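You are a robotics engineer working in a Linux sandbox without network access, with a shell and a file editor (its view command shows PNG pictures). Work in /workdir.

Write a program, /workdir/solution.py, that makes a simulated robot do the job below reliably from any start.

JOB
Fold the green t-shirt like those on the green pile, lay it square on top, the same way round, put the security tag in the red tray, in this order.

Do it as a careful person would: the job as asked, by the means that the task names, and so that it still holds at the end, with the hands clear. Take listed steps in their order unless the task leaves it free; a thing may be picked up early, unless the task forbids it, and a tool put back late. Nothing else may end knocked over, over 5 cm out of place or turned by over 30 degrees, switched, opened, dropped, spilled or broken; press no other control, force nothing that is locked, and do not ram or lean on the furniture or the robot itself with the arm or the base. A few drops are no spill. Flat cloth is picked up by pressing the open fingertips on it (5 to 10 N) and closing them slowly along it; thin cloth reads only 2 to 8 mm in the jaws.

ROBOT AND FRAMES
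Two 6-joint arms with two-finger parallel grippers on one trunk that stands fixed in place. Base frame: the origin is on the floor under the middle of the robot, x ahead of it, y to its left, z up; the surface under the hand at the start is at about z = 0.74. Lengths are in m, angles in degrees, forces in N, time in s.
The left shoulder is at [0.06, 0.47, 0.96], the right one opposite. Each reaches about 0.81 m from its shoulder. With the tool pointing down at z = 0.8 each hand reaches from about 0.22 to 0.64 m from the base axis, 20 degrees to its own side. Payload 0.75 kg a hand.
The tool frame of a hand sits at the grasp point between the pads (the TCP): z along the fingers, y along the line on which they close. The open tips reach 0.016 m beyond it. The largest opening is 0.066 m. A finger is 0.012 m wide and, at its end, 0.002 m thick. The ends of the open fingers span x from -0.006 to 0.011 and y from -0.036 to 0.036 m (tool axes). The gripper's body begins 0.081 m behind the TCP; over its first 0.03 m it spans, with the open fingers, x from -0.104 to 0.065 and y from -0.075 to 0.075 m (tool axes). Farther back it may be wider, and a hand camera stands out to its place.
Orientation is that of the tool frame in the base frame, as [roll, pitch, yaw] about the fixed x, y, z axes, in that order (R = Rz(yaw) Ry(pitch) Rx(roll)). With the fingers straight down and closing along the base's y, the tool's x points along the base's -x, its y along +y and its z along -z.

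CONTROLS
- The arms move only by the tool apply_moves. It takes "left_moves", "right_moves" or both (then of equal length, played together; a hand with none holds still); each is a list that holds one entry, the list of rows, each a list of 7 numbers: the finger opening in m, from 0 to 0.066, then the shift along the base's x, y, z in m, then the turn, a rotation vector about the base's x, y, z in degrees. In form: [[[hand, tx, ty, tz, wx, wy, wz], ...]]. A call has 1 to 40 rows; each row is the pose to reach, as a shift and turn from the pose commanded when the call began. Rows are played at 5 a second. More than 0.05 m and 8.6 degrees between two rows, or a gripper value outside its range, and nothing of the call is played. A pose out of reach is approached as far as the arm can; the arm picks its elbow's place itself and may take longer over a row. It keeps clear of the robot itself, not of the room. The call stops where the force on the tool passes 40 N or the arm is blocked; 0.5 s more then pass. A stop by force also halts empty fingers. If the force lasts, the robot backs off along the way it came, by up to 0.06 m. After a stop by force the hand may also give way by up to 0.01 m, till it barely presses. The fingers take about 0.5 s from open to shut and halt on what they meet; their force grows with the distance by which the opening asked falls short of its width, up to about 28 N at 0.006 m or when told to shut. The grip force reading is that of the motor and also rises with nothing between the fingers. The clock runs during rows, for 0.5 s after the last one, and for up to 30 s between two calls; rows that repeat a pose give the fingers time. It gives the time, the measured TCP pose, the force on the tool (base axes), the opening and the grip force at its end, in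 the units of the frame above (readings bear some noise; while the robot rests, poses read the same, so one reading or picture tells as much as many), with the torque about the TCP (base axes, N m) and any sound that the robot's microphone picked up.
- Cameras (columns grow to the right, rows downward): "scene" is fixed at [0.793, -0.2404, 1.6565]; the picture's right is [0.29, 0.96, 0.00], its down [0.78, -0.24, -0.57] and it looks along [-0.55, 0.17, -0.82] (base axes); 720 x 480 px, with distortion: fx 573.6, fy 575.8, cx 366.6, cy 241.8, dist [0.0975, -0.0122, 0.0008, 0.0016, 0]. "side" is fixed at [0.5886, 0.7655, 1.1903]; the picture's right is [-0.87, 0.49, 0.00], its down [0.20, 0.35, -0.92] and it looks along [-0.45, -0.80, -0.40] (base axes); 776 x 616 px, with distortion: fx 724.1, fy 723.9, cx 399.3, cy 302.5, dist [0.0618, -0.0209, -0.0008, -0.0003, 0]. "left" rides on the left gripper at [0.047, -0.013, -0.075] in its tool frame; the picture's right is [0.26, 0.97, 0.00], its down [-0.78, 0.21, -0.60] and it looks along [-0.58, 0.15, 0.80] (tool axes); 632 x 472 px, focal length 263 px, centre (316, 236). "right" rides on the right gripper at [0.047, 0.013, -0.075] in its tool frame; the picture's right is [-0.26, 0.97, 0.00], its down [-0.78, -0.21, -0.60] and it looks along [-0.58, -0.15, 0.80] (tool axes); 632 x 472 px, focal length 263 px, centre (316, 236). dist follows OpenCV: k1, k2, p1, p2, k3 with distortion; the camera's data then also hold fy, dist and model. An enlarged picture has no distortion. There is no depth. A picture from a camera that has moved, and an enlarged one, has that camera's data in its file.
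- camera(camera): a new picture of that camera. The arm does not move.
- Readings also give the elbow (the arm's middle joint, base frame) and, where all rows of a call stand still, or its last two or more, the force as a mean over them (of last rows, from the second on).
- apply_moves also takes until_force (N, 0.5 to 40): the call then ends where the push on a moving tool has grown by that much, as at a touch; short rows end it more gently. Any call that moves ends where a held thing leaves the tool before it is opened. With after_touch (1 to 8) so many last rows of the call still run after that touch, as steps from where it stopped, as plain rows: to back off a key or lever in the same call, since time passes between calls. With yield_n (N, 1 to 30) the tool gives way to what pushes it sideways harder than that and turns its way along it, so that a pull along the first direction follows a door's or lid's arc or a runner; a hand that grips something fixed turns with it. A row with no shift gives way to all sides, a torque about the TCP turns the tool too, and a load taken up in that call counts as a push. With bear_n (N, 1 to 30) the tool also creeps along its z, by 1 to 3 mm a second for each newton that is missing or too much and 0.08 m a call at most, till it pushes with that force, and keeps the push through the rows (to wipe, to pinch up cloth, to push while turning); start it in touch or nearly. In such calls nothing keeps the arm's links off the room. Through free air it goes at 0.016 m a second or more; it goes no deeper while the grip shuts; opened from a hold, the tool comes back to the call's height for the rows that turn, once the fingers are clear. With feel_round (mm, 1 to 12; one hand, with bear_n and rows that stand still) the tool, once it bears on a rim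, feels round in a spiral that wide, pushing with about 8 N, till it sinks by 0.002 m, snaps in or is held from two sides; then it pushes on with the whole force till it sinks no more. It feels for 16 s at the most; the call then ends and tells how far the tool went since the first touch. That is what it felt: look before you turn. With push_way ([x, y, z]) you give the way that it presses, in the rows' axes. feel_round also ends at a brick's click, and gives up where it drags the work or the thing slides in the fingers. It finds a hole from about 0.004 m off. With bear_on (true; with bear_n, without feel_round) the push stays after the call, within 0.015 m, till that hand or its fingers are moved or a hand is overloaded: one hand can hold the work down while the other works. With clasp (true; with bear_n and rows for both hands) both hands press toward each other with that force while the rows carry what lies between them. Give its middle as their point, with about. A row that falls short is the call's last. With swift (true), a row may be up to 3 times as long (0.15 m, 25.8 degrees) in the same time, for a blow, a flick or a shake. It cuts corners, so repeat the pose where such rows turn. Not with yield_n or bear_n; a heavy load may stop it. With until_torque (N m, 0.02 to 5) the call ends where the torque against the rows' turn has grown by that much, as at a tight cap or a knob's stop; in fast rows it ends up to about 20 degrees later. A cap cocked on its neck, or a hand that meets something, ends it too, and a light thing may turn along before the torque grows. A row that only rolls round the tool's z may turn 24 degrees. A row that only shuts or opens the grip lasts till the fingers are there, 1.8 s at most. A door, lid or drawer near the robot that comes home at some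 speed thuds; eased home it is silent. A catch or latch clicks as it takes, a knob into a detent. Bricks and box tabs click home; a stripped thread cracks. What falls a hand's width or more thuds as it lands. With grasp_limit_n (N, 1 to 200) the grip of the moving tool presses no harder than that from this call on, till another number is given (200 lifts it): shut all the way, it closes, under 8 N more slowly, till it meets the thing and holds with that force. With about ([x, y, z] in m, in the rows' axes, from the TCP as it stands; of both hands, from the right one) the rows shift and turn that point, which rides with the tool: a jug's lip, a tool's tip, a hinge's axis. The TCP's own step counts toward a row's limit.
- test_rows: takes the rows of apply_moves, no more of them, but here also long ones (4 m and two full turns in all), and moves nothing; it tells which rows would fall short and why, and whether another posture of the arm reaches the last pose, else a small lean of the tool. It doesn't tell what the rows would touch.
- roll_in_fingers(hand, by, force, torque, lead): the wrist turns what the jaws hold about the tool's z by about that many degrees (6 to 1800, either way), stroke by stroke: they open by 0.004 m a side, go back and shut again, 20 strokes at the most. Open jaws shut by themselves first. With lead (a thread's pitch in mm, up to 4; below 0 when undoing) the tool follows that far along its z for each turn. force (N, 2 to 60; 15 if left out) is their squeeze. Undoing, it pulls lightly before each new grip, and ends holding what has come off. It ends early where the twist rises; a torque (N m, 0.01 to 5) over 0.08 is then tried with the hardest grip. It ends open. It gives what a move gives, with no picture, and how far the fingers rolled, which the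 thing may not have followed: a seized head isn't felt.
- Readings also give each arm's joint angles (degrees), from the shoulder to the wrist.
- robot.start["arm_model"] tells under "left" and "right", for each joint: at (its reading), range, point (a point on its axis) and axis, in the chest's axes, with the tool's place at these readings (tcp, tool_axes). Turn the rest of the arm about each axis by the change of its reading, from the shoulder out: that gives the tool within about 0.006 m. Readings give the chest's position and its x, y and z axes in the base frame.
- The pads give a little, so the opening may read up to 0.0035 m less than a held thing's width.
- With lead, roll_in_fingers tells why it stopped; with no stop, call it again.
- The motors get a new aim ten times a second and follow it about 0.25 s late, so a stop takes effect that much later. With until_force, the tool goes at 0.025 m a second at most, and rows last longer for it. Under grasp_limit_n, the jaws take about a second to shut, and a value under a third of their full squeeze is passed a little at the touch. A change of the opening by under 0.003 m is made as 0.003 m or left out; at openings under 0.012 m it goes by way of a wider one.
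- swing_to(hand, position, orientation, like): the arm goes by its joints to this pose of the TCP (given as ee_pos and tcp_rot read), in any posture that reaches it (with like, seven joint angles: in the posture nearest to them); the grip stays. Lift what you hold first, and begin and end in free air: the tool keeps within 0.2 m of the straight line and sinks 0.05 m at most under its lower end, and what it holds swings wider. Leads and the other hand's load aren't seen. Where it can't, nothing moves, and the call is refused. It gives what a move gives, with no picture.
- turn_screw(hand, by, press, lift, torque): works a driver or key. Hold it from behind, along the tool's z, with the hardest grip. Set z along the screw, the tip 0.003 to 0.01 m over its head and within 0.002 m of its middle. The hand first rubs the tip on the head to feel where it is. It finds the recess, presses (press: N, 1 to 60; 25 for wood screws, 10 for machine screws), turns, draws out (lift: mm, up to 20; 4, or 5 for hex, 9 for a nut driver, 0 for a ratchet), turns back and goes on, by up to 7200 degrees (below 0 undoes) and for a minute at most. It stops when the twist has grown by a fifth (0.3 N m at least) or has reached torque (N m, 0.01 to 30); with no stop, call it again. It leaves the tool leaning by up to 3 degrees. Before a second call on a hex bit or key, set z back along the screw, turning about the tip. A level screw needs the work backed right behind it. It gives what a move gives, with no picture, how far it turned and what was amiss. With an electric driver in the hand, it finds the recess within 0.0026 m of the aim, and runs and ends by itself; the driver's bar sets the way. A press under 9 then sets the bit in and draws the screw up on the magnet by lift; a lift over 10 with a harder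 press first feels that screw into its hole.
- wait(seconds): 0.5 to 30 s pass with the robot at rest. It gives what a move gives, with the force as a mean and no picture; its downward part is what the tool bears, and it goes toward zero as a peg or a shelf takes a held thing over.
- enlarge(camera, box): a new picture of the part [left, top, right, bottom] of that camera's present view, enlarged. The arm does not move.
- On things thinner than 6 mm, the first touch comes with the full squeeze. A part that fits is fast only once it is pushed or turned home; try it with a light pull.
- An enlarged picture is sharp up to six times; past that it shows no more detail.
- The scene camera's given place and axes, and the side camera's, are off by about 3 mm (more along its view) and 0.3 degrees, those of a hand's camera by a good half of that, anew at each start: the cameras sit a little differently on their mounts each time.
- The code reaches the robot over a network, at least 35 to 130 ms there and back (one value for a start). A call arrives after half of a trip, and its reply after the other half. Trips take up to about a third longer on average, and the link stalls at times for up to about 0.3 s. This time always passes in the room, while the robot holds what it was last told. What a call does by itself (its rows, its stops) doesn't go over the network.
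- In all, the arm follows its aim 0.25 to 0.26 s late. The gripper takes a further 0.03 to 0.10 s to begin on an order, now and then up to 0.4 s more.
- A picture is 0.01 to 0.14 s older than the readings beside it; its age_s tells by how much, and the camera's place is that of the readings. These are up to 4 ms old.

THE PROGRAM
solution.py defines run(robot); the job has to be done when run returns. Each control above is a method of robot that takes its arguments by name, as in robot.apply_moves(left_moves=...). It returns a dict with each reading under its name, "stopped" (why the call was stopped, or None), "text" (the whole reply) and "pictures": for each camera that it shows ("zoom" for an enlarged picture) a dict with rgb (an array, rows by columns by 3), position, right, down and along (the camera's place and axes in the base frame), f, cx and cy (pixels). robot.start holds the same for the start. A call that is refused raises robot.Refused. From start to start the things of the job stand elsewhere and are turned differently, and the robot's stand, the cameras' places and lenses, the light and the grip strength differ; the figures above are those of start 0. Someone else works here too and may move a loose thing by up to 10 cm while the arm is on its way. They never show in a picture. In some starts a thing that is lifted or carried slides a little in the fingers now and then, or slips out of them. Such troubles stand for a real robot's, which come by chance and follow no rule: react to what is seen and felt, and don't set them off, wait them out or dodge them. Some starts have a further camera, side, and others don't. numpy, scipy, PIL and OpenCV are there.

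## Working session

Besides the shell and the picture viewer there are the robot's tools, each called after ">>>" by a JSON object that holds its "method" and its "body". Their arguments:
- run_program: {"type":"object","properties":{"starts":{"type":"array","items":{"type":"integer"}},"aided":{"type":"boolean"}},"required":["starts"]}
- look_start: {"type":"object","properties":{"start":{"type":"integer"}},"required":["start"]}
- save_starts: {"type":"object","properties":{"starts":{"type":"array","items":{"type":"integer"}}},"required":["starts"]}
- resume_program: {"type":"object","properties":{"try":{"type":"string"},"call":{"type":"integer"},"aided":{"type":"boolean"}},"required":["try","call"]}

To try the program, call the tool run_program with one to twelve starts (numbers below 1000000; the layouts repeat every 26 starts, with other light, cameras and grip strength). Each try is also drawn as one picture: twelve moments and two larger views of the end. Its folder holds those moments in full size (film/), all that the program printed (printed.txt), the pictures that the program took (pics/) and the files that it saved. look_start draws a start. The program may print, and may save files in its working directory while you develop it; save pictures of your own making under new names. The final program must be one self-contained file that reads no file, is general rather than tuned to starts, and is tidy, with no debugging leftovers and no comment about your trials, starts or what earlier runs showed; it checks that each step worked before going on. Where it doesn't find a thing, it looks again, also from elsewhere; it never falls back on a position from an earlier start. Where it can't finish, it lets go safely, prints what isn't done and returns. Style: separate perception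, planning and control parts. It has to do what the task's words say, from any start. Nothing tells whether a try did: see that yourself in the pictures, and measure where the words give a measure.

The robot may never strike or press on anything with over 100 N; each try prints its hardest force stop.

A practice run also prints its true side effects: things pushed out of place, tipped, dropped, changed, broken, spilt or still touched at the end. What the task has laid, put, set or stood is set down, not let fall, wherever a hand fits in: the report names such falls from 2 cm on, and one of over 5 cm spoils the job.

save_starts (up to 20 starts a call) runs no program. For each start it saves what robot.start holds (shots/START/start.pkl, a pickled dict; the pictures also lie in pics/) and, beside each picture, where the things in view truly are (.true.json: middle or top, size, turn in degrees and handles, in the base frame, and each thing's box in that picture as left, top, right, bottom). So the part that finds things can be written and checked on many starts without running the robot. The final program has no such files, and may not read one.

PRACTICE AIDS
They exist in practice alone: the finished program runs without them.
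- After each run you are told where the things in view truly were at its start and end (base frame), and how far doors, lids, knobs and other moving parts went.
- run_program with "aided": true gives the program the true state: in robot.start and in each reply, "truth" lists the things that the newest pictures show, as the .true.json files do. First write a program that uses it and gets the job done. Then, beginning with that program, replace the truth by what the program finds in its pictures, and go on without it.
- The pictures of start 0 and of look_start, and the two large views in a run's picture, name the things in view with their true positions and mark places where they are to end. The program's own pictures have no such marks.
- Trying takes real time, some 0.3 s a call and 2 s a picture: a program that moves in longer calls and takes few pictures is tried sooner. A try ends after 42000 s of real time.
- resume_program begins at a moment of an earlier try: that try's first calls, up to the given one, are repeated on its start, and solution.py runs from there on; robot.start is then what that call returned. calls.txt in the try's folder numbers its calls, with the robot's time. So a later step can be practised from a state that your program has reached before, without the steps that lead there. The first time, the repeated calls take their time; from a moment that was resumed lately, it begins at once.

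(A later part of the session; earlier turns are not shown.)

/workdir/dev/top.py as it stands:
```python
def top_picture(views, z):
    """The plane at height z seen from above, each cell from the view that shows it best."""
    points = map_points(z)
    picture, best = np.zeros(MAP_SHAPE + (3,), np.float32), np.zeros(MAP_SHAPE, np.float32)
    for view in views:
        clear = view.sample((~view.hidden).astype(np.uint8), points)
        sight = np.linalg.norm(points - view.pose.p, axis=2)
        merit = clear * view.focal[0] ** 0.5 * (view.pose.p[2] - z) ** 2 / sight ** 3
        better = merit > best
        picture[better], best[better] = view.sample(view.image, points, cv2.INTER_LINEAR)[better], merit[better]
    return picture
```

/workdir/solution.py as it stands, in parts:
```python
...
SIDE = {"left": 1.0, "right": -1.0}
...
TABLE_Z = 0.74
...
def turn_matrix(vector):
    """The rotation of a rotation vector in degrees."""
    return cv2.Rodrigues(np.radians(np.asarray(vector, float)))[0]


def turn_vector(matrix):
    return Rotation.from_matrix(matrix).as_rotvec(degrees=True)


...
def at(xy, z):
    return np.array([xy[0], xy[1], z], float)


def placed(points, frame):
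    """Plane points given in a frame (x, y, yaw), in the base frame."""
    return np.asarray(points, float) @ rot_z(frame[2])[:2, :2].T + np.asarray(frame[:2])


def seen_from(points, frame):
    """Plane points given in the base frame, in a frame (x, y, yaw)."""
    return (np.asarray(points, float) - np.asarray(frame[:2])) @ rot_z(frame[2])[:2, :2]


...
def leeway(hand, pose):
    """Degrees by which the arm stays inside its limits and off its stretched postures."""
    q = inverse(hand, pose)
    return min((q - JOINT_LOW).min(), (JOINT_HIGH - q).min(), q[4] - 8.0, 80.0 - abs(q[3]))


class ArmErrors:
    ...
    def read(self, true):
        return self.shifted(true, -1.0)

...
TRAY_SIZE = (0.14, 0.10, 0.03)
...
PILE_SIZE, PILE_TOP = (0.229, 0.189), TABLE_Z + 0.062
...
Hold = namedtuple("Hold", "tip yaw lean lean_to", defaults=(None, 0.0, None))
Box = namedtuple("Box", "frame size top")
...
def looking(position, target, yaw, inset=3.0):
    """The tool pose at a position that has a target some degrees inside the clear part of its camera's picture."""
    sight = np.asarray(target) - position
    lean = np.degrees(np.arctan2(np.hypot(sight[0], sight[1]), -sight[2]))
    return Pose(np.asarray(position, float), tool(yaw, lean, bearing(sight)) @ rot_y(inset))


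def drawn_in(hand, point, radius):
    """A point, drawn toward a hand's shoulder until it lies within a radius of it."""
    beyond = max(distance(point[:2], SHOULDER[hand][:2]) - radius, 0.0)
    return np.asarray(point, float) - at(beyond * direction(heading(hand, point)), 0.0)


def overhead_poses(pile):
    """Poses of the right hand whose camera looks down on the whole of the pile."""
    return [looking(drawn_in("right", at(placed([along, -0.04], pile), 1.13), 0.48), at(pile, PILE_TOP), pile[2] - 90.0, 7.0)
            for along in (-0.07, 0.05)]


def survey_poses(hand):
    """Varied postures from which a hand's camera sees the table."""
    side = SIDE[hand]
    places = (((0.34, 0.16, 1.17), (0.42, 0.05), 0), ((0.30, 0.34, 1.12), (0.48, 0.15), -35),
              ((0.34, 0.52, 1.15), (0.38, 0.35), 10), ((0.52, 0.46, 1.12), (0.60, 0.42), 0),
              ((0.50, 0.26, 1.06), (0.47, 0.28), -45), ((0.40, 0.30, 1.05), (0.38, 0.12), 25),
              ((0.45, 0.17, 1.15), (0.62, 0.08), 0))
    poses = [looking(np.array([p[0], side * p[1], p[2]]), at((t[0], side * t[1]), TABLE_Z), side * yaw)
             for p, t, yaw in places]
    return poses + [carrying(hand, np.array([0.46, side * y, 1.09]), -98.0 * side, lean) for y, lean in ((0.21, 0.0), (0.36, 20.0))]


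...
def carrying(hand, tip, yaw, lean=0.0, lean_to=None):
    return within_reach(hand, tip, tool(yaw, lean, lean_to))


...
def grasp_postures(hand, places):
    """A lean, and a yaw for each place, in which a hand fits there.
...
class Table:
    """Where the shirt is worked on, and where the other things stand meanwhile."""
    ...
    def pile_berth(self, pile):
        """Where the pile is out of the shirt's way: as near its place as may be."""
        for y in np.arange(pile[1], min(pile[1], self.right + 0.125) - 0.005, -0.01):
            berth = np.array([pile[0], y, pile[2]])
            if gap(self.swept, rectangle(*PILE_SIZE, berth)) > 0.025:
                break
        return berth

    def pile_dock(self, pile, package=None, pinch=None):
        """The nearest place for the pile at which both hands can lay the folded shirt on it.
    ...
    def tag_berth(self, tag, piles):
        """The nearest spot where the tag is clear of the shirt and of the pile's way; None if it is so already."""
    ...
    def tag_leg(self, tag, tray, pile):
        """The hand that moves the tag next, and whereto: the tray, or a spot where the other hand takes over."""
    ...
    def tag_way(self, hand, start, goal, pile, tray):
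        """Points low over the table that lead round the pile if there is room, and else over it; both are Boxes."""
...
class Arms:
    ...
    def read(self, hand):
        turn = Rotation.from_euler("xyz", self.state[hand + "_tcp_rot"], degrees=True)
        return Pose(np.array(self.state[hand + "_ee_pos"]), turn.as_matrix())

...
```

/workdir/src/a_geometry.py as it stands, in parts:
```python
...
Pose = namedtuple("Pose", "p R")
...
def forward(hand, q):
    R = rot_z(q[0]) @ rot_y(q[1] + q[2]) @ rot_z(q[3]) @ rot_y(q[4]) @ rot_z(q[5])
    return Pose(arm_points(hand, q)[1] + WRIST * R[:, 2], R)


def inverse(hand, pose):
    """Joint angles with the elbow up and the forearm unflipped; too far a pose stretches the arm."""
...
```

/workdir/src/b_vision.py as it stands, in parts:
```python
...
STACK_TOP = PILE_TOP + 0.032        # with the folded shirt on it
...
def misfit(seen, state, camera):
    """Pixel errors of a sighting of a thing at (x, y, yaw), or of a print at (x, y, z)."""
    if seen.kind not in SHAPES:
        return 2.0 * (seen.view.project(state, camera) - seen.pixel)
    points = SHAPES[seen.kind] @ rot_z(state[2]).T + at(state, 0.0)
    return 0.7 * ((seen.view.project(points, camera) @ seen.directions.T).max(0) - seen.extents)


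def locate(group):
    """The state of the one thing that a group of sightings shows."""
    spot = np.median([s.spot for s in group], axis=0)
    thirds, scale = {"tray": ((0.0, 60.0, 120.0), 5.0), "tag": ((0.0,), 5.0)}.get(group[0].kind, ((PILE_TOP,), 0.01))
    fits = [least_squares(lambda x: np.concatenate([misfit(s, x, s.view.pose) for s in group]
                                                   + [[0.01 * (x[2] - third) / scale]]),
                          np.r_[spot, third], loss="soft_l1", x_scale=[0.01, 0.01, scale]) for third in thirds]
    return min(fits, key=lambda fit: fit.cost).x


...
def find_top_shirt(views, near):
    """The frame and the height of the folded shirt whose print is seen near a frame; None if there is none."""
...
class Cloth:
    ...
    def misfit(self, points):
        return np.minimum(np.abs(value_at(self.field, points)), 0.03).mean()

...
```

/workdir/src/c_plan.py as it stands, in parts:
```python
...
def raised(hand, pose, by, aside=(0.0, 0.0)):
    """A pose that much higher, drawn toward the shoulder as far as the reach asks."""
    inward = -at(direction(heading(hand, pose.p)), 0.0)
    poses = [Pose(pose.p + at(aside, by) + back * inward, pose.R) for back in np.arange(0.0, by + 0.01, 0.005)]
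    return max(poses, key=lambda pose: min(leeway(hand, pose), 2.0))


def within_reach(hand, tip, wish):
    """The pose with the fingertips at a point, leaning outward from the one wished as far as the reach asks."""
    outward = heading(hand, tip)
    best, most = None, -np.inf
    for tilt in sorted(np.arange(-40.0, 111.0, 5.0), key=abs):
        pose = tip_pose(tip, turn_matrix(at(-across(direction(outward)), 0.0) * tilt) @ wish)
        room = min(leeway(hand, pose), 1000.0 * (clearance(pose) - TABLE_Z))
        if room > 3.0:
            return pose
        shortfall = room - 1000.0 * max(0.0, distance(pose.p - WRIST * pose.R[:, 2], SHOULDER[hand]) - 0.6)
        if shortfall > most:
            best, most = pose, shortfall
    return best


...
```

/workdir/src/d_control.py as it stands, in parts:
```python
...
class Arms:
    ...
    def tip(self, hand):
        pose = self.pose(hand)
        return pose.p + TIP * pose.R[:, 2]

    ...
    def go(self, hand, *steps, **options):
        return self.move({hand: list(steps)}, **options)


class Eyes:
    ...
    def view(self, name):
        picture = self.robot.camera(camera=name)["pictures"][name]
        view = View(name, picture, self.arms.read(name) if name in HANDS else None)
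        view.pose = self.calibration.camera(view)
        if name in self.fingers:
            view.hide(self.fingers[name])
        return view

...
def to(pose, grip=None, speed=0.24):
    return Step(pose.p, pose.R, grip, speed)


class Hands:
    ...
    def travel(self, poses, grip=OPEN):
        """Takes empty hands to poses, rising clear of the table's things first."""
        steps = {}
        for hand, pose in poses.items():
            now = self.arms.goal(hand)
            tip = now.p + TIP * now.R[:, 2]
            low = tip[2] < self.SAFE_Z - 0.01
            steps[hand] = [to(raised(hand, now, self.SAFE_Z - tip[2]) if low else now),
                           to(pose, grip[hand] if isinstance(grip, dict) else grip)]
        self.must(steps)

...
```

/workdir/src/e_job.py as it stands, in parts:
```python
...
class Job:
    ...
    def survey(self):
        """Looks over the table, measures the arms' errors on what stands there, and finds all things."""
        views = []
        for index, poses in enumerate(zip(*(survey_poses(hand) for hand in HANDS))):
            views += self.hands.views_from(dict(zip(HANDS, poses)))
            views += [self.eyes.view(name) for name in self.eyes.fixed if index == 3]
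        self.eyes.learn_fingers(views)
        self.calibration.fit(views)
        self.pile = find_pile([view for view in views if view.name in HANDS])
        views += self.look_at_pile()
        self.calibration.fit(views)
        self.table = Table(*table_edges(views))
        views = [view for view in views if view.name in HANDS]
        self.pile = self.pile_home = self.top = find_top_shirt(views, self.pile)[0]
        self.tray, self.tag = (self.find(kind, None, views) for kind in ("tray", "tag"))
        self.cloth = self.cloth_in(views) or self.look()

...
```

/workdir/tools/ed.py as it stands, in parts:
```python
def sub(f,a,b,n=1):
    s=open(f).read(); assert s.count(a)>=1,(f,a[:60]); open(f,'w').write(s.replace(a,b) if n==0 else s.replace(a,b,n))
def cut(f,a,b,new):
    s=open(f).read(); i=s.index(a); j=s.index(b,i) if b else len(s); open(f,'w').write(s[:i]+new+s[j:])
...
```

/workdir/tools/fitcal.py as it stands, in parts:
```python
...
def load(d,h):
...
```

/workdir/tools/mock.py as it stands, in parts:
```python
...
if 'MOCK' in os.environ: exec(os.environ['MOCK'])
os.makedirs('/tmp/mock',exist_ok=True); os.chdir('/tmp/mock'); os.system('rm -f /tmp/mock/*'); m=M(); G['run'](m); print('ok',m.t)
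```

```bash
cd /workdir && sed -n 290,564p src/b_vision.py; cat tools/ed.py; cat tools/build.py
```

```text
    def __init__(self):
        self.arms = {hand: ArmErrors(hand) for hand in HANDS}
        self.mounts = {}
        self.things = {}
        self.error = np.inf

    def camera(self, view, q=None):
        if view.name in HANDS:
            return self.arms[view.name].camera(view.read, view.given, q)
        mount = self.mounts.get(view.name, np.zeros(6))
        return Pose(view.given.p + mount[3:], turn_matrix(mount[:3]) @ view.given.R)

    def fit(self, views):
        sightings = [s for view in views for s in sightings_in(view)]
        groups = {kind: agreeing(sightings, kind, 0.09) for kind in ("tray", "tag", "green print", "blue print")}
        groups = {kind: group for kind, group in groups.items() if len(group) >= 2}
        if not groups:
            return
        fixed = sorted({view.name for view in views} - set(HANDS))
        joints = {view: inverse(view.name, view.read) for view in views if view.name in HANDS}
        guess = np.concatenate([locate(group) if kind in SHAPES else
                                at(np.median([s.spot for s in group], axis=0), PILE_TOP) for kind, group in groups.items()])
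        spread = np.concatenate([self.ARM_SPREAD] * 2 + [self.MOUNT_SPREAD] * len(fixed)
                                + [[0.2, 0.2, 90.0 if kind in SHAPES else 0.03] for kind in groups])
        first = len(spread) - len(guess)

        def residuals(x):
            values = x * spread
            self.arms = {hand: ArmErrors(hand, values[12 * i:12 * i + 12]) for i, hand in enumerate(HANDS)}
            self.mounts = dict(zip(fixed, values[24:first].reshape(-1, 6)))
            self.things = dict(zip(groups, (guess + values[first:]).reshape(-1, 3)))
            cameras = {view: self.camera(view, joints.get(view)) for view in views}
            errors = [misfit(s, self.things[s.kind], cameras[s.view]) for group in groups.values() for s in group]
            return np.concatenate(errors + [x])

        x = np.zeros(len(spread))
        for loss, scale in (("soft_l1", 15.0), ("soft_l1", 3.0), ("cauchy", 2.0)):
            x = least_squares(residuals, x, loss=loss, f_scale=scale, ftol=1e-3, max_nfev=10).x
        self.error = float(np.mean(np.abs(residuals(x)[:-len(spread)])))
        for view in views:
            view.pose = self.camera(view)


# ======================================================================
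# Perception: the table and the pile
# ======================================================================

def table_edges(views):
    """The near and the left edge of the table: straight steps in brightness on which the views agree."""
    points = map_points(TABLE_Z)
    steps, counts = np.zeros((2,) + MAP_SHAPE), np.zeros((2,) + MAP_SHAPE)
    for view in views:
        level = np.log(cv2.GaussianBlur(view.sample(view.image.mean(2), points, cv2.INTER_LINEAR), (0, 0), 1.0) + 0.05)
        usable = ~grown(view.sample(np.uint8(~view.hidden & np.isin(view.classes, (UNKNOWN, PLAIN, GREY))), points) == 0, 5)
        for axis in (0, 1):
            steps[axis] += usable * np.clip(np.roll(level, -3, axis) - np.roll(level, 3, axis), -0.12, 0.12)
            counts[axis] += usable
    x, y = points[:, 0, 0], points[0, :, 1]
    along_y, along_x = np.abs(y + 0.05) < 0.42, np.abs(x - 0.5) < 0.2
    near = steps[0][:, along_y].sum(1) / (counts[0][:, along_y].sum(1) + 400)
    side = steps[1][along_x].sum(0) / (counts[1][along_x].sum(0) + 100)
    near, side = (ndimage.gaussian_filter1d(profile, 1.5) for profile in (near, side))

    def first_step(places, strength):
        strong = np.flatnonzero(strength > max(0.03, 0.45 * strength.max()))
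        return places[strong[0]] if len(strong) else places[-1]

    return (float(first_step(x[x < 0.42][::-1], near[x < 0.42][::-1])),
            float(first_step(y[y > 0.3], -side[y > 0.3])))


def block(length, width, frame, top):
    """The corners of a box that stands on the table."""
    return np.array([at(corner, z) for corner in rectangle(length, width, frame) for z in (TABLE_Z, top)])


def fit_outline(field, points, guess, spread=(0.05, 0.05, 20.0), scale=0.004):
    """The frame near a guess that puts points on the outline whose signed distance is the field."""
    def residuals(x):
        return np.r_[value_at(field, placed(points, guess + x * spread)) / scale, 0.7 * x]

    x = np.zeros(3)
    for loss, width in (("soft_l1", 2.0), ("cauchy", 1.0)):
        x = least_squares(residuals, x, loss=loss, f_scale=width, diff_step=None, jac="3-point", max_nfev=40).x
    return guess + x * spread


def along_path(corners, step=0.01):
    """Points at even steps along a chain of corners."""
    corners = np.asarray(corners, float)
    return np.vstack([np.linspace(a, b, max(2, int(distance(a, b) / step) + 1))[:-1]
                      for a, b in zip(corners[:-1], corners[1:])] + [corners[-1:]])


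def green_patches(views, z, solids=()):
    """The patches of green cloth with their prints, the largest first."""
    mask = colour_map(views, (GREEN, ORANGE), z, solids)
    return [ndimage.binary_fill_holes(blob) for blob in blobs(opened(closed(mask, 2), 1), 500)]


def find_pile(views):
    """The rough frame of the pile's top shirt, x toward its collar: the green block around a print. Or None."""
    z = PILE_TOP - 0.006
    field = signed_distance(np.any(green_patches(views, z) + [np.zeros(MAP_SHAPE, bool)], axis=0))
    shape = along_path(both_halves(HALF_FOLDED))
    frames = [np.r_[points_of(blob).mean(0) + PRINT_BACK * direction(yaw), yaw]
              for blob in blobs(colour_map(views, (ORANGE,), z), 60) for yaw in np.arange(-180.0, 180.0, 2.0)]
    misfits = [np.minimum(np.abs(value_at(field, placed(shape, frame))), 0.02).mean() for frame in frames]
    return frames[np.argmin(misfits)] if frames and min(misfits) < 0.012 else None


def overhang(views, pile):
    """How far green cloth stands out beyond the pile's far, left, near and right side."""
    patches = green_patches(views, PILE_TOP + 0.015)
    patch = min(patches, key=lambda patch: distance(points_of(patch).mean(0), pile[:2]))
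    local = seen_from(outline_of(patch), pile)
    return np.r_[local.max(0), -local.min(0)] - np.tile(PILE_SIZE, 2) / 2


def find_top_shirt(views, near):
    """The frame and the height of the folded shirt whose print is seen near a frame; None if there is none."""
    place = placed([-PRINT_BACK, 0.0], near)
    group = agreeing([s for view in views for s in sightings_in(view) if distance(s.spot, place) < 0.16], "green print", 0.06)
    if not group:
        return None
    spot = locate(group)
    strokes = [[(0.022, 0.0), (0.05, 0.0)], [(0.022, 0.0), (0.046, 0.021)], [(0.022, 0.0), (0.046, -0.021)],
               [(-0.048, -0.055), (-0.048, 0.055)]]
    pale_print = np.vstack([along_path(stroke, 0.004) for stroke in strokes])
    yaws, scores = near[2] + np.arange(-45.0, 45.5), 0.0
    for seen in group:
        view, centre = seen.view, seen.view.on_plane(seen.pixel, spot[2])[0]
        points = np.array([[at(point, spot[2]) for point in placed(pale_print, (*centre, yaw))] for yaw in yaws])
        pale = cv2.GaussianBlur(view.image.min(2) * ~view.hidden, (0, 0), 1.5)
        scores = scores + view.sample(pale, points, cv2.INTER_LINEAR).mean(1)
    yaw = yaws[np.argmax(scores)] + 1.0
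    return np.r_[spot[:2] + PRINT_BACK * direction(yaw), yaw], spot[2]


# ======================================================================
# Perception: the shirt
# ======================================================================

# Half of the flat shirt's outline. The frame sits between the collar's points, with x away from the hem.
SHIRT_LENGTH, HEM_WIDTH = 0.43, 0.314
FOLD = PILE_SIZE[1] / 2
HEM_MISFIT = 0.008
HALF_SHIRT = np.array([(-0.014, 0.0), (-0.011, 0.028), (0.0, 0.045), (-0.012, 0.057), (-0.045, 0.13),
                       (-0.105, 0.24), (-0.19, 0.195), (-0.188, 0.16), (-SHIRT_LENGTH, HEM_WIDTH / 2),
                       (-SHIRT_LENGTH, 0.0)])


def both_halves(points):
    return np.vstack([points, np.asarray(points)[::-1] * [1, -1]])


class Cloth:
    """The loose shirt as it is seen from above."""

    def __init__(self, mask, printed):
        self.mask, self.printed = mask, printed
        self.field = signed_distance(mask)
        self.outline = outline_of(mask)
        self.centre = points_of(mask).mean(0)
        self.area = mask.sum() * CELL ** 2

    def share(self, polygon, near_edge):
        """The part of a polygon, as far as it lies on the table, that the cloth covers."""
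        inside = region(np.maximum(polygon, [near_edge + 0.005, -1.0]))
        return (inside & self.mask).sum() / max(inside.sum(), 1)

    def inward(self, point, radius=0.03):
        """The way into the cloth from a point of its outline."""
        cells = points_of(self.mask)
        return unit(cells[np.linalg.norm(cells - point, axis=1) < radius].mean(0) - point)

    def tips(self):
        """The points that stand out from the bulk, the sharpest first."""
        out = value_at(signed_distance(opened(self.mask, 0.045 / CELL)), self.outline)
        out = ndimage.gaussian_filter1d(out + 0.1 * np.linalg.norm(self.outline - self.centre, axis=1), 2, mode="wrap")
        peaks = np.flatnonzero(out == ndimage.maximum_filter1d(out, 41, mode="wrap"))
        return self.outline[peaks[np.argsort(-out[peaks])]]

    def hems(self):
        """Frames of straight edges as wide as the hem with square sides, x into the cloth, with their misfit."""
        half = HEM_WIDTH / 2
        shape = along_path([(0.12, half), (0.0, half), (0.0, -half), (0.12, -half)])
        found = []
        for yaw in range(0, 360, 20):
            local = seen_from(self.outline, (0.0, 0.0, yaw))
            end = local[local[:, 0] < local[:, 0].min() + 0.08]
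            guess = np.r_[placed([local[:, 0].min() + 0.02, (end[:, 1].min() + end[:, 1].max()) / 2], (0, 0, yaw)), yaw]
            frame = fit_outline(self.field, shape, guess)
            if all(distance(frame[:2], other[:2]) > 0.05 for _, other in found):
                found.append((self.misfit(placed(shape, frame)), frame))
        return sorted(found, key=lambda item: item[0])

    def handle(self):
        """The tip to hang the shirt from: that of its left sleeve if it lies open enough to tell, else the sharpest."""
        misfit, hem = self.hems()[0] if self.area > 0.1 else (1.0, None)
        if misfit > HEM_MISFIT:
            return self.tips()[0]
        return self.outline[np.argmax(seen_from(self.outline, hem) @ (0.5, -1.0 if self.printed else 1.0))]

    def corner(self, frame, way):
        """The point of the outline that lies farthest out one way, near the origin of a frame."""
        near = self.outline[np.linalg.norm(self.outline - frame[:2], axis=1) < 0.07]
        return near[np.argmax(seen_from(near, frame) @ way)] if len(near) else np.asarray(frame[:2])

    def fit(self, guess, folded=()):
        """The frame of the spread shirt, of which the sides given as +1 or -1 are folded in."""
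        crease = along_path([(-0.05, FOLD), (-0.3, FOLD)])
        side = np.vstack([along_path(HALF_SHIRT[3:5]), along_path([HALF_SHIRT[7], (-0.38, HEM_WIDTH / 2)])])
        collar = along_path(np.vstack([HALF_SHIRT[:4], [(-0.022, 0.08)]]), 0.004)
        shape = np.vstack([np.vstack([collar, crease if sign in folded else side]) * [1, sign] for sign in (1, -1)])
        frames = [fit_outline(self.field, shape, start) for start in (guess, self.collar_end(guess))]
        return min(frames, key=lambda frame: self.misfit(placed(shape, frame)))

    def misfit(self, points):
        return np.minimum(np.abs(value_at(self.field, points)), 0.03).mean()

    def collar_end(self, frame):
        """A frame moved along its axis to the far end of the cloth."""
        local = seen_from(points_of(self.mask), frame)
        local = local[np.abs(local[:, 1]) < max(0.15, np.abs(local[:, 1]).min() + 0.05)]
        end = local[:, 0].max()
        shoulders = local[local[:, 0] > end - 0.04, 1]
        return np.r_[placed([end, (shoulders.min() + shoulders.max()) / 2], frame), frame[2]]

    def edge(self, frame, point, way):
        """The last point of cloth on the ray from a point along a way, all in a frame."""
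        ray = np.asarray(point) + np.outer(np.arange(0.3, -0.05, -CELL / 2), way)
        return ray[np.argmax(value_at(self.field, placed(ray, frame)) < 0)]

    def sleeve_reach(self, frame, side):
        """How far the sleeve on one side stands out from the middle line."""
        local = seen_from(self.outline, frame)
        return (side * local[local[:, 0] > -0.22, 1]).max()

    def collar_depth(self, frame):
        """How far the lower of the collar's points stands out beyond the neck between them."""
        ends = [np.array([self.edge(frame, (-0.05, v), (1.0, 0.0))[0] for v in np.linspace(*span, 9)])
                for span in ((-0.064, -0.03), (-0.02, 0.02), (0.03, 0.064))]
        return min(ends[0].max(), ends[2].max()) - np.median(ends[1])

    def strip(self, frame):
        """The frame on the middle line of the shirt with its sides folded in, and its widths along it."""
        lengths = np.linspace(-0.06, -0.38, 17)
        sides = np.array([[self.edge(frame, (u, 0.0), (0.0, side))[1] for u in lengths] for side in (1, -1)])
        slope, offset = np.polyfit(lengths, sides.mean(0), 1)
        return np.r_[placed([0.0, offset], frame), frame[2] + np.degrees(np.arctan(slope))], sides[0] - sides[1]

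    def box(self, yaw):
        """The frame and size of the rectangle, turned about as given, that fits the cloth best."""
        def tightest(angle):
            local = seen_from(self.outline, (0.0, 0.0, angle))
            low, high = np.percentile(local, (4, 96), axis=0)
            return np.prod(high - low), np.r_[placed((low + high) / 2, (0.0, 0.0, angle)), angle], high - low

        return min((tightest(angle) for angle in yaw + np.arange(-40.0, 40.5)), key=lambda box: box[0])[1:]

    def still_in(self, view, spot):
        """Whether a picture shows the cloth around a spot where it was."""
        cells = spot[:2] + CELL * 2 * (np.indices((31, 31)).transpose(1, 2, 0) - 15)
        classes = view.sample(view.classes, np.dstack([cells, np.full(cells.shape[:2], spot[2] + 0.004)]))
        depth = value_at(self.field, cells)
        return ((classes == PLAIN) & (depth < -0.012) | (classes == GREEN) & (depth > 0.03)).mean() < 0.08


def find_cloth(views, solids, z=TABLE_Z + 0.004):
    """The largest patch of green on the table beside some solids, or None."""
    patches = [p for p in green_patches(views, z, solids) if points_of(p)[:, 0].mean() < 0.85]
    if not patches:
        return None
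    return Cloth(patches[0], (colour_map(views, (ORANGE,), z, solids) & patches[0]).sum() > 30)
def sub(f,a,b,n=1):
    s=open(f).read(); assert s.count(a)>=1,(f,a[:60]); open(f,'w').write(s.replace(a,b) if n==0 else s.replace(a,b,n))
def cut(f,a,b,new):
    s=open(f).read(); i=s.index(a); j=s.index(b,i) if b else len(s); open(f,'w').write(s[:i]+new+s[j:])
A,V,P,C,J=[f'/workdir/src/{n}.py' for n in ('a_geometry','b_vision','c_plan','d_control','e_job')]
import sys,glob
s=''.join(open(f).read() for f in sorted(glob.glob('/workdir/src/*.py')))
for f in sys.argv[1:]: s+='\n\n'+open(f).read()
open('/workdir/solution.py','w').write(s); compile(s,'solution.py','exec')
```

```bash
cd /workdir && cat > /tmp/t1.py <<'E'
import numpy as np,pickle
G={}; exec(compile(open('/workdir/solution.py').read(),'s','exec'),G); globals().update({k:v for k,v in G.items() if not k.startswith('__')})
L=pickle.load(open('tools/layouts.pkl','rb'))
piles=[np.array(v[2]) for v in L.values()]+[np.array([0.412,y,yaw]) for y in (-0.24,-0.15,-0.1) for yaw in (-10,10,30)]+[np.array([0.5,y,0]) for y in (-.2,-.4,-.6)]
for z in (1.13,1.11,1.09):
  for rad in (0.48,0.45,0.42):
    out=[]
    for pile in piles:
        ps=[looking(drawn_in("right", at(placed([along, -0.04], pile), z), rad), at(pile, PILE_TOP), pile[2] - 90.0, 7.0) for along in (-0.07,0.05)]
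        out.append([leeway('right',p) for p in ps])
    out=np.array(out); print(z,rad,out.min(0).round(),(out<2).sum(0))
for k,v in L.items(): print(k,*[np.round(x,2) for x in v])
E
python3 /tmp/t1.py
```

```text
1.13 0.48 [ 14. -16.] [ 0 13]
1.13 0.45 [ 14. -15.] [0 3]
1.13 0.42 [15.  3.] [0 0]
1.11 0.48 [ 17. -15.] [0 8]
1.11 0.45 [17. -5.] [0 1]
1.11 0.42 [17.  7.] [0 0]
1.09 0.48 [ 17. -11.] [0 6]
1.09 0.45 [17.  0.] [0 1]
1.09 0.42 [16. 10.] [0 0]
0 0.23 0.59 [ 0.51 -0.4  13.  ] [ 0.34  0.31 15.51] [ 0.3  -0.45  2.54]
12 0.32 0.69 [ 0.55 -0.34 18.  ] [  0.46   0.42 -14.63] [ 0.45 -0.17  3.35]
14 0.24 0.49 [ 0.55 -0.5  11.  ] [ 0.39  0.2  38.05] [ 0.36 -0.38 59.27]
15 0.32 0.44 [  0.59  -0.58 -22.  ] [  0.47   0.24 -18.65] [ 0.5  -0.38 -9.15]
16 0.23 0.69 [  0.42  -0.18 -11.  ] [  0.38   0.36 -27.07] [  0.35  -0.38 -27.05]
2 0.28 0.4 [  0.57  -0.53 -16.  ] [ 0.49  0.15 30.64] [ 0.32 -0.43  5.24]
22 0.23 0.49 [ 0.58 -0.39 -5.  ] [  0.49   0.25 -16.67] [  0.4   -0.48 -12.43]
23 0.24 0.39 [ 0.54 -0.5  -8.  ] [  0.35   0.06 -17.16] [  0.3   -0.44 -12.57]
7 0.23 0.49 [ 0.5  -0.47 14.  ] [0.4  0.28 8.47] [ 0.28 -0.3  32.51]
8 0.28 0.74 [ 0.54 -0.17 -9.  ] [ 0.5   0.41 22.18] [ 0.48 -0.38  2.14]
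10 0.23 0.64 [ 0.49 -0.31 18.04] [  0.42   0.32 150.23] [ 0.3  -0.2  97.98]
18 0.23 0.54 [ 0.39 -0.45  7.  ] [  0.45   0.27 141.81] [ 0.31 -0.28  9.25]
19 0.23 0.49 [  0.57  -0.38 -18.32] [ 0.38  0.26 29.49] [ 0.28 -0.28  4.  ]
21 0.24 0.59 [  0.57  -0.39 -25.  ] [ 0.35  0.28 16.12] [   0.36   -0.25 -202.44]
24 0.23 0.59 [ 0.45 -0.37 31.97] [ 0.37  0.3  -2.51] [   0.26   -0.44 -253.38]
25 0.23 0.59 [  0.52  -0.43 -30.  ] [ 0.39  0.25 35.77] [  0.32  -0.34 -41.14]
3 0.23 0.55 [ 0.5  -0.59 14.  ] [  0.36   0.11 -20.8 ] [ 0.33 -0.41  0.  ]
5 0.24 0.5 [  0.56  -0.52 -12.  ] [ 0.42  0.19 -7.34] [  0.3   -0.31 154.25]
9 0.24 0.39 [  0.57  -0.5  -19.  ] [ 0.39  0.11 -5.42] [ 0.33 -0.51  6.25]
11 0.27 0.55 [ 0.62 -0.37 17.  ] [ 0.39  0.24 22.9 ] [ 0.33 -0.28 25.25]
13 0.23 0.5 [  0.58  -0.43 -11.  ] [  0.48   0.16 -17.73] [ 0.26 -0.41  4.98]
1 0.23 0.7 [  0.6  -0.3 -26. ] [ 0.41  0.34 13.56] [ 0.36 -0.26 -7.11]
17 0.27 0.39 [ 0.59 -0.64 15.  ] [  0.41   0.15 -29.6 ] [ 0.33 -0.4  64.96]
20 0.28 0.74 [ 0.64 -0.2  -9.  ] [  0.38   0.38 -29.83] [  0.41  -0.15 -24.34]
```

```bash
cd /workdir && cat > /tmp/e.py <<'E'
exec(open('/workdir/tools/ed.py').read())
cut(P,'def overhead_poses','def survey_poses','''def overhead_poses(pile):
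    """Two poses of the right hand whose camera looks down on the whole of the pile, as steeply as the reach allows."""
    near, far = (at(placed([along, -0.04], pile), 1.11) for along in (-0.07, 0.05))
    for radius in np.arange(0.52, 0.39, -0.02):
        shift = drawn_in("right", far, radius) - far
        poses = [looking(point + shift, at(pile, PILE_TOP), pile[2] - 90.0, 7.0) for point in (near, far)]
        if min(leeway("right", pose) for pose in poses) > 2.0:
            break
    return poses


''')
E
python3 /tmp/e.py; python3 tools/build.py dev/top.py dev/dbg.py dev/hooks.py; cat > /tmp/t1.py <<'E'
import numpy as np,pickle
G={}; exec(compile(open('/workdir/solution.py').read(),'s','exec'),G); globals().update({k:v for k,v in G.items() if not k.startswith('__')})
L=pickle.load(open('tools/layouts.pkl','rb'))
piles=[np.array(v[2]) for v in L.values()]+[np.array([0.412,y,yaw]) for y in (-0.24,-0.15,-0.1) for yaw in (-10,10,30)]+[np.array([0.5,y,0]) for y in (-.2,-.4,-.6)]
for pile in piles:
    ps=overhead_poses(pile); print(pile,[round(leeway('right',p)) for p in ps],np.round(seen_from(ps[1].p[:2],pile),2),end=' | ')
E
python3 /tmp/t1.py; echo; python3 tools/mock.py 3 2>&1 | tail -12; grep -n "LETGO\|slide\|dock\|==" /tmp/mock/trace.txt | cut -c1-170 | tail -30
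```

```text
[ 0.511 -0.396 13.   ] [42, 10] [-0.   -0.03] | [ 0.55  -0.339 18.   ] [48, 15] [-0.03 -0.03] | [ 0.546 -0.501 11.   ] [40, 6] [-0.01 -0.02] | [  0.586  -0.581 -22.   ] [54, 17] [-0.03 -0.05] | [  0.423  -0.181 -11.   ] [26, 15] [ 0.05 -0.04] | [  0.571  -0.528 -16.   ] [49, 7] [-0.01 -0.04] | [ 0.58  -0.386 -5.   ] [53, 14] [-0.02 -0.05] | [ 0.541 -0.5   -8.   ] [46, 8] [-0.   -0.04] | [ 0.495 -0.468 14.   ] [37, 11] [-0.   -0.02] | [ 0.536 -0.17  -9.   ] [37, 20] [ 0.   -0.07] | [ 0.49  -0.313 18.044] [44, 11] [ 0.   -0.04] | [ 0.393 -0.45   7.   ] [30, 7] [ 0.05 -0.04] | [  0.571  -0.382 -18.318] [53, 14] [ 0.01 -0.06] | [  0.57   -0.387 -25.   ] [48, 14] [ 0.02 -0.06] | [ 0.449 -0.368 31.968] [33, 10] [ 0.01 -0.03] | [  0.522  -0.434 -30.   ] [44, 3] [ 0.05 -0.04] | [ 0.504 -0.589 14.   ] [33, 6] [-0.   -0.01] | [  0.565  -0.521 -12.   ] [51, 17] [-0.02 -0.04] | [  0.57   -0.501 -19.   ] [50, 7] [-0.   -0.05] | [ 0.622 -0.372 17.   ] [51, 10] [-0.05 -0.02] | [  0.584  -0.429 -11.   ] [53, 14] [-0.01 -0.05] | [  0.602  -0.305 -26.   ] [35, 22] [ 0.   -0.08] | [ 0.587 -0.643 15.   ] [41, 14] [-0.05  0.03] | [ 0.637 -0.198 -9.   ] [42, 42] [-0.07 -0.11] | [  0.412  -0.24  -10.   ] [35, 17] [ 0.05 -0.04] | [ 0.412 -0.24  10.   ] [42, 6] [ 0.05 -0.04] | [ 0.412 -0.24  30.   ] [40, 10] [ 0.02 -0.04] | [  0.412  -0.15  -10.   ] [22, 15] [ 0.05 -0.04] | [ 0.412 -0.15  10.   ] [48, 11] [ 0.03 -0.05] | [ 0.412 -0.15  30.   ] [46, 7] [ 0.01 -0.04] | [  0.412  -0.1   -10.   ] [17, 9] [ 0.05 -0.04] | [ 0.412 -0.1   10.   ] [45, 12] [ 0.02 -0.06] | [ 0.412 -0.1   30.   ] [50, 7] [ 0.   -0.05] | [ 0.5 -0.2  0. ] [52, 13] [ 0.01 -0.06] | [ 0.5 -0.4  0. ] [43, 8] [ 0.02 -0.04] | [ 0.5 -0.6  0. ] [38, 8] [-0.01 -0.02] | 
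Stopped: a thing to be slid is out of reach
Not done: lay it square on the pile; put the tag in the tray
ok 608.5999999999995
170:[287 416s 27r] == drape
173:[287 416s 27r] dock [ 0.492 -0.24  62.   ]
174:[287 416s 27r] slide [ 0.723 -1.072 62.   ] [ 0.489 -0.228] 0.802 0.0
175:[287 416s 27r] LETGO Trouble: a thing to be slid is out of reach
176:[290 423s 27r] slide [ 0.723 -1.072 62.   ] [ 0.489 -0.228] 0.802 0.0
177:[290 423s 27r] LETGO Trouble: a thing to be slid is out of reach
178:[293 427s 27r] slide [ 0.723 -1.072 62.   ] [ 0.489 -0.228] 0.802 0.0
179:[293 427s 27r] LETGO Trouble: a thing to be slid is out of reach
180:[294 428s 27r] LETGO Trouble: a thing to be slid is out of reach
181:[301 436s 27r] == tray
183:[308 446s 27r] dock [ 0.492 -0.24  62.   ]
184:[308 446s 28r] == stretch
197:[328 479s 28r] == flat
205:[341 498s 28r] == side
225:[365 531s 30r] == half
235:[378 547s 30r] == turn
236:[378 547s 30r] slide [ 0.586  0.016 -0.016] [  0.385   0.145 -38.   ] 0.752
240:[388 563s 30r] slide [   0.385    0.145 -218.016] [  0.385   0.145 -38.   ] 0.752 -194.38259900579015
244:[398 582s 30r] == drape
247:[398 582s 30r] dock [ 0.492 -0.24  62.   ]
248:[398 582s 30r] slide [ 0.723 -1.072 62.   ] [ 0.489 -0.228] 0.802 0.0
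249:[398 582s 30r] LETGO Trouble: a thing to be slid is out of reach
250:[401 589s 30r] slide [ 0.723 -1.072 62.   ] [ 0.489 -0.228] 0.802 0.0
251:[401 589s 30r] LETGO Trouble: a thing to be slid is out of reach
252:[404 594s 30r] slide [ 0.723 -1.072 62.   ] [ 0.489 -0.228] 0.802 0.0
253:[404 594s 30r] LETGO Trouble: a thing to be slid is out of reach
254:[405 595s 30r] LETGO Trouble: a thing to be slid is out of reach
255:[406 596s 30r] == back
256:[406 596s 30r] == tray
258:[413 607s 30r] LETGO Trouble: a thing to be slid is out of reach
```

```bash
cd /workdir && head -12 /tmp/mock/trace.txt | cut -c1-220; for s in 0 4 6 8 12 15 16 17 18 20 23; do (python3 tools/mock.py $s 2>&1 | tail -5 | cut -c1-150 | sed "s/^/$s: /") ; done
```

```text
[31 27s 16r] found tray [  0.354   0.104 -20.509]
[31 27s 16r]   true [('securi', [0.325, -0.407, 0.751], 148.0), ('red tr', [0.354, 0.108, 0.755], -111.0), ('folded', [0.504, -0.589, 0.792], -76.0)]
[31 27s 17r] found tag [ 0.327 -0.408  2.505]
[31 27s 17r]   true [('securi', [0.325, -0.407, 0.751], 148.0), ('red tr', [0.354, 0.108, 0.755], -111.0), ('folded', [0.504, -0.589, 0.792], -76.0)]
[31 27s 19r] seen l[0.331 0.401 1.061] w66.0/0 Fz-0.6 r[ 0.504 -0.589  1.093] w66.0/0 Fz-0.3 
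      own [0.479, -0.155, 0.742] [0.383, -0.15, 0.741] [0.453, -0.041, 0.741] [0.45, -0.087, 0.776] neck [0.438, -0.082, 0.769] open 0.22 top 0.819
[31 27s 19r] cal 0.84 edges 0.232 0.438 place [0.7   0.015 0.   ] pile [ 0.723 -1.072 62.   ] tray [  0.354   0.104 -20.509] tag [ 0.327 -0.408  2.505]
[31 27s 19r] == tray
[34 31s 19r] grasped left [0.37  0.148 0.753] 0.004
[38 37s 19r] dock [ 0.492 -0.24  62.   ]
[38 37s 19r] == tag
[40 43s 19r] grasped right [ 0.327 -0.408  0.742] 0.044
0: ok 312.39999999999986
4: reach side left [ 0.57 -0.06  0.77] [(14, -2)]
4: reach side left [ 0.57 -0.07  0.87] [(1, -2), (2, -2), (3, -4)]
4: ok 369.59999999999974
6: ok 312.7999999999999
8: reach start right [ 0.41 -0.22  1.11] [(16, -7), (17, -7)]
8: ok 339.79999999999984
12: ok 331.5999999999998
15: reach start right [ 0.43 -0.57  1.11] [(12, -6), (13, -5)]
15: ok 408.1999999999997
16: reach start right [ 0.34 -0.2   1.11] [(16, -7), (17, -8), (18, -2)]
16: ok 327.59999999999997
17: reach side left [ 0.59 -0.03  0.76] [(12, -3)]
17: reach side left [ 0.59 -0.05  0.86] [(1, -3), (2, -3), (3, -4)]
17: ok 402.1999999999997
18: ok 337.9999999999999
20: reach start right [ 0.43 -0.27  1.11] [(15, -3), (16, -9), (17, -4)]
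20: ok 360.59999999999974
23: reach start right [ 0.41 -0.52  1.11] [(12, -8), (13, -4)]
23: reach side left [ 0.59 -0.04  0.76] [(14, -3)]
23: reach side left [ 0.59 -0.05  0.86] [(1, -3), (2, -3), (3, -5)]
23: reach half left [0.66 0.06 0.87] [(3, -2)]
23: ok 356.5999999999999
```

```bash
cd /workdir && ls runs | tail -30 | tr '\n' ' '; for d in runs/020_start43 runs/020_start49; do echo; echo $d; grep -n -A14 "== side" $d/trace.txt | grep -v "own \[" | cut -c1-200 | head -16; done
```

```text
013_start8 014_start12 015_start8 016_start8 017_start8 018_start12 019_start0 019_start21 019_start23 019_start31 019_start34 019_start35 019_start37 019_start38 019_start39 019_start42 019_start47 019_start52 020_start26 020_start27 020_start29 020_start33 020_start34 020_start38 020_start41 020_start42 020_start43 020_start46 020_start48 020_start49 
runs/020_start43
47:[96 157s 800r] == side
48-[98 162s 802r] pinch left [0.599 0.205 0.74 ] 1 5
49-[100 165s 821r] pinched True l[0.6   0.2   0.746] w3.4/23 Fz9.7 r[ 0.332 -0.396  1.067] w66.0/0 Fz2.6 
51-[101 168s 850r] carried l[ 0.607 -0.031  0.756] w3.4/23 Fz9.8 r[ 0.332 -0.397  1.067] w66.0/0 Fz2.8 
53-[102 171s 882r] NOTE ue: [0.16, -0.23, 0.02] | right_width: 0.066 | right_gripper_force: 0.0 | right_joint angles: [15.6, -13.9, 0.0, 100.5, 0.1, 94.2, 11.6] | right_elbow: [0.0462, -0.4741, 1.266]
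54-[102 171s 882r] LETGO <run_path>.Trouble: a hand fell short of its pose
55-[103 173s 896r] == back
56-[103 173s 896r] == tray
57-[105 176s 901r] approached tray [0.378 0.324 0.055]
58-[110 183s 905r] grasped left [0.378 0.371 0.752] 0.0035
59-[114 190s 921r] LETGO <run_path>.Trouble: a hand fell short of its pose

runs/020_start49
46:[100 153s 662r] == side
47-[102 158s 665r] pinch left [0.593 0.203 0.74 ] -1 5
48-[104 162s 684r] pinched True l[0.593 0.202 0.745] w2.6/22 Fz8.8 r[ 0.331 -0.398  1.066] w65.6/0 Fz3.2 
50-[105 165s 710r] carried l[ 0.591 -0.05   0.753] w2.6/22 Fz8.8 r[ 0.331 -0.398  1.066] w65.6/0 Fz2.9 
52-[106 166s 721r] NOTE , 0.03] | right_width: 0.0656 | right_gripper_force: 0.0 | right_joint angles: [16.2, -14.2, 0.0, 101.4, -2.3, 93.8, 14.0] | right_elbow: [0.0451, -0.4739, 1.2649] | left joint
53-[106 166s 721r] LETGO <run_path>.Trouble: a hand fell short of its pose
54-[107 168s 732r] == back
55-[107 168s 732r] == tray
56-[109 171s 739r] approached tray [ 0.338  0.32  -0.071]
57-[113 178s 742r] grasped left [0.337 0.368 0.751] 0.0035
58-[117 184s 763r] LETGO <run_path>.Trouble: a hand fell short of its pose
```

```bash
cd /workdir && cat > /tmp/e.py <<'E'
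exec(open('/workdir/tools/ed.py').read())
sub(P,'def within_reach(','''def halfway(hand, start, end):
    """The pose between two others, turned the way round that the wrist can go."""
    return Pose((start.p + end.p) / 2, forward(hand, (inverse(hand, start) + inverse(hand, end)) / 2).R)


def within_reach(''')
sub(C,'''            low = tip[2] < self.SAFE_Z - 0.01
            steps[hand] = [to(raised(hand, now, self.SAFE_Z - tip[2]) if low else now),
                           to(pose, grip[hand] if isinstance(grip, dict) else grip)]
''','''            clear = raised(hand, now, self.SAFE_Z - tip[2]) if tip[2] < self.SAFE_Z - 0.01 else now
            opening = grip[hand] if isinstance(grip, dict) else grip
            steps[hand] = [to(clear), to(halfway(hand, clear, pose), opening), to(pose)]
''')
cut(V,'    thirds, scale = {"tray"','    return min(fits','''    thirds, spread = {"tray": ((0.0, 60.0, 120.0), 500.0), "tag": ((0.0,), 500.0)}.get(group[0].kind, ((PILE_TOP,), 0.03))
    fits = [least_squares(lambda x: np.concatenate([misfit(s, x, s.view.pose) for s in group] + [[(x[2] - third) / spread]]),
                          np.r_[spot, third], loss="soft_l1", x_scale=[0.01, 0.01, 5.0 if spread > 1.0 else 0.01]) for third in thirds]
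''')
sub(V,'''    if not group:
        return None
    spot = locate(group)
''','''    spot = locate(group) if group else np.zeros(3)
    if not PILE_TOP - 0.03 < spot[2] < STACK_TOP + 0.04:
        return None
''')
sub(J,'''        self.pile = self.pile_home = self.top = find_top_shirt(views, self.pile)[0]
''','''        self.top, self.top_height = find_top_shirt(views, self.pile) or (self.top, self.top_height)
        self.pile = self.pile_home = self.top
''')
E
python3 /tmp/e.py; python3 tools/build.py dev/top.py dev/dbg.py dev/hooks.py; sed -i 's#/tmp/mock#/tmp/mock"+str(st)+"#g' /dev/null; python3 - <<'E'
s=open('/workdir/tools/mock.py').read()
s=s.replace("os.makedirs('/tmp/mock',exist_ok=True); os.chdir('/tmp/mock'); os.system('rm -f /tmp/mock/*')","D=f'/tmp/mock/{st}'; os.makedirs(D,exist_ok=True); os.chdir(D); os.system(f'rm -f {D}/*')")
open('/workdir/tools/mock.py','w').write(s)
E
nproc; for s in 0 3 4 6 8 12 15 16 17 18 20 23; do (OMP_NUM_THREADS=1 python3 tools/mock.py $s 2>&1 | tail -5 | cut -c1-150 | sed "s/^/$s: /") & done; wait
```

```text
2
12: ok 338.40000000000003
6: ok 320.6
8: ok 347.40000000000003
20: ok 368.3999999999999
16: ok 335.4
18: ok 344.40000000000003
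3: reach tag right [ 0.31 -0.33  0.78] [(7, -10), (8, -26), (9, -9), (10, -10), (11, -23), (12, -16)]
3: ok 349.6000000000002
17: reach side left [ 0.59 -0.03  0.76] [(12, -3)]
17: reach side left [ 0.59 -0.05  0.86] [(1, -3), (2, -3), (3, -4)]
17: ok 410.0000000000001
23: reach side left [ 0.59 -0.04  0.76] [(14, -3)]
23: reach side left [ 0.59 -0.05  0.86] [(1, -3), (2, -3), (3, -5)]
23: reach half left [0.66 0.06 0.87] [(3, -2)]
23: ok 364.60000000000014
4: reach side left [ 0.57 -0.06  0.77] [(14, -2)]
4: reach side left [ 0.57 -0.07  0.87] [(1, -2), (2, -2), (3, -4)]
4: ok 376.40000000000003
15: reach fetch left [0.48 0.13 1.12] [(3, -3)]
15: ok 416.6
0: ok 318.5999999999999sed: couldn't edit /dev/null: not a regular file
```

```bash
cd /workdir && grep -v "own \[" /tmp/mock/3/trace.txt | cut -c1-200 | sed -n 5,22p; grep -n -A8 "== tag" /tmp/mock/3/trace.txt | tail -12 | cut -c1-200; cat > /tmp/t1.py <<'E'
import numpy as np,pickle
G={}; exec(compile(open('/workdir/solution.py').read(),'s','exec'),G); globals().update({k:v for k,v in G.items() if not k.startswith('__')})
L=pickle.load(open('tools/layouts.pkl','rb'))
for k,(near,left,pile,tray,tag) in L.items():
    T=Table(near,left); pile=np.array(pile); tag=np.array(tag); tray=np.array(tray)
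    aside=T.pile_berth(pile); b=T.tag_berth(tag,[pile,aside,T.pile_dock(aside)])
    legs=[('right',tag,b)] if b is not None else []
    t=tag if b is None else np.r_[b,0]
    for _ in range(3):
        h,g=T.tag_leg(t,tray,pile); legs.append((h,t,g)); t=np.r_[g[:2],0]
        if g is tray: break
    out=[]
    for hand,t,goal in legs:
        P=Box(pile,PILE_SIZE,STACK_TOP); Tr=Box(tray,TRAY_SIZE,TABLE_Z+0.03)
        last=(goal,[P],goal[2]) if goal is tray else (goal,[P,Tr],None)
        lean,yaws=grasp_postures(hand,[(t,[P,Tr],None),last]); way=T.tag_way(hand,t,goal,P,Tr)
        holds=[Hold(at(t,TABLE_Z+.002),yaws[0],lean)]+[Hold(point, -90.0 * SIDE[hand] if point[0] < 0.31 and 0 < index < len(way) - 1 else yaw, lean) for index, (point, yaw) in enumerate(zip(way, np.linspace(*yaws, len(way))))]
        ps=[carrying(hand,*h) for h in holds]; lw=[]
        for a,b_ in zip(ps,ps[1:]):
            tv=turn_vector(b_.R@a.R.T); lw+=[leeway(hand,Pose(a.p+(b_.p-a.p)*f,turn_matrix(tv*f)@a.R)) for f in np.linspace(0,1,8)]
        out.append(f"{hand[0]} {np.round(t[:2],2)}>{np.round(goal[:2],2)} yaws{np.round(yaws)} l{lean:.0f} lw{min(lw):.0f} z{max(w[2] for w in way):.2f}")
    print(k,' | '.join(out))
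E
python3 /tmp/t1.py
```

```text
[31 28s 131r] seen l[0.331 0.401 1.061] w66.0/0 Fz-0.6 r[ 0.504 -0.589  1.093] w66.0/0 Fz-0.3 
[31 28s 131r] cal 0.84 edges 0.232 0.438 place [0.7   0.015 0.   ] pile [ 0.507 -0.592 12.   ] tray [  0.354   0.104 -20.508] tag [ 0.327 -0.408  2.509]
[31 28s 131r] == tray
[34 32s 131r] grasped left [0.37  0.148 0.753] 0.004
[38 39s 132r] dock [ 0.412 -0.18  12.   ]
[38 39s 133r] == tag
[40 44s 134r] grasped right [ 0.327 -0.408  0.742] 0.044
[44 54s 138r] == stretch
[46 57s 139r] pinch left [ 0.456 -0.023  0.74 ] -51 15
[48 61s 139r] pinched True l[ 0.456 -0.023  0.743] w4.0/28 Fz-0.6 r[ 0.33 -0.4   1.06] w66.0/0 Fz-0.3 
[49 67s 139r] carried l[0.48  0.285 0.8  ] w4.0/28 Fz-0.6 r[ 0.33 -0.4   1.06] w66.0/0 Fz-0.3 
[53 71s 140r] pinch right [ 0.423 -0.092  0.74 ] 46 5
[55 74s 140r] pinched True l[0.48  0.285 0.8  ] w4.0/28 Fz-0.6 r[ 0.423 -0.092  0.743] w4.0/28 Fz-0.3 
[56 79s 140r] carried l[0.62  0.231 0.765] w4.0/28 Fz-0.6 r[ 0.62  -0.201  0.765] w4.0/28 Fz-0.3 
[57 81s 140r] carried l[0.62  0.231 0.765] w4.0/28 Fz-0.6 r[ 0.595 -0.086  0.775] w4.0/28 Fz-0.3 
[64 86s 145r] == flat
[67 89s 145r] pinch left [0.34  0.152 0.74 ] -90 5 right [ 0.34  -0.122  0.74 ] 90 5
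[69 92s 145r] pinched True l[0.34  0.152 0.743] w4.0/28 Fz-0.6 r[ 0.34  -0.122  0.743] w4.0/28 Fz-0.3 
11:[38 39s 133r] == tag
12-[40 44s 134r] grasped right [ 0.327 -0.408  0.742] 0.044
13-[44 54s 138r] == stretch
14-[46 57s 139r] pinch left [ 0.456 -0.023  0.74 ] -51 15
15-[48 61s 139r] pinched True l[ 0.456 -0.023  0.743] w4.0/28 Fz-0.6 r[ 0.33 -0.4   1.06] w66.0/0 Fz-0.3 
16-      own [0.479, -0.155, 0.742] [0.383, -0.15, 0.741] [0.453, -0.041, 0.741] [0.45, -0.087, 0.776] neck [0.438, -0.082, 0.769] open 0.22 top 0.819
17-[49 67s 139r] carried l[0.48  0.285 0.8  ] w4.0/28 Fz-0.6 r[ 0.33 -0.4   1.06] w66.0/0 Fz-0.3 
18-      own [0.479, -0.155, 0.742] [0.383, -0.15, 0.741] [0.453, -0.041, 0.741] [0.45, -0.087, 0.776] neck [0.438, -0.082, 0.769] open 0.22 top 0.819
19-[53 71s 140r] pinch right [ 0.423 -0.092  0.74 ] 46 5
--
128:[202 322s 163r] == tag
129-[204 328s 163r] grasped right [ 0.29  -0.55   0.742] 0.044Traceback (most recent call last):
  File "/tmp/t1.py", line 6, in <module>
    aside=T.pile_berth(pile); b=T.tag_berth(tag,[pile,aside,T.pile_dock(aside)])
                                                            ~~~~~~~~~~~^^^^^^^
  File "s", line 2000, in g
  File "s", line 2057, in <lambda>
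  File "s", line 1967, in trace
AttributeError: 'NoneType' object has no attribute 'n'
```

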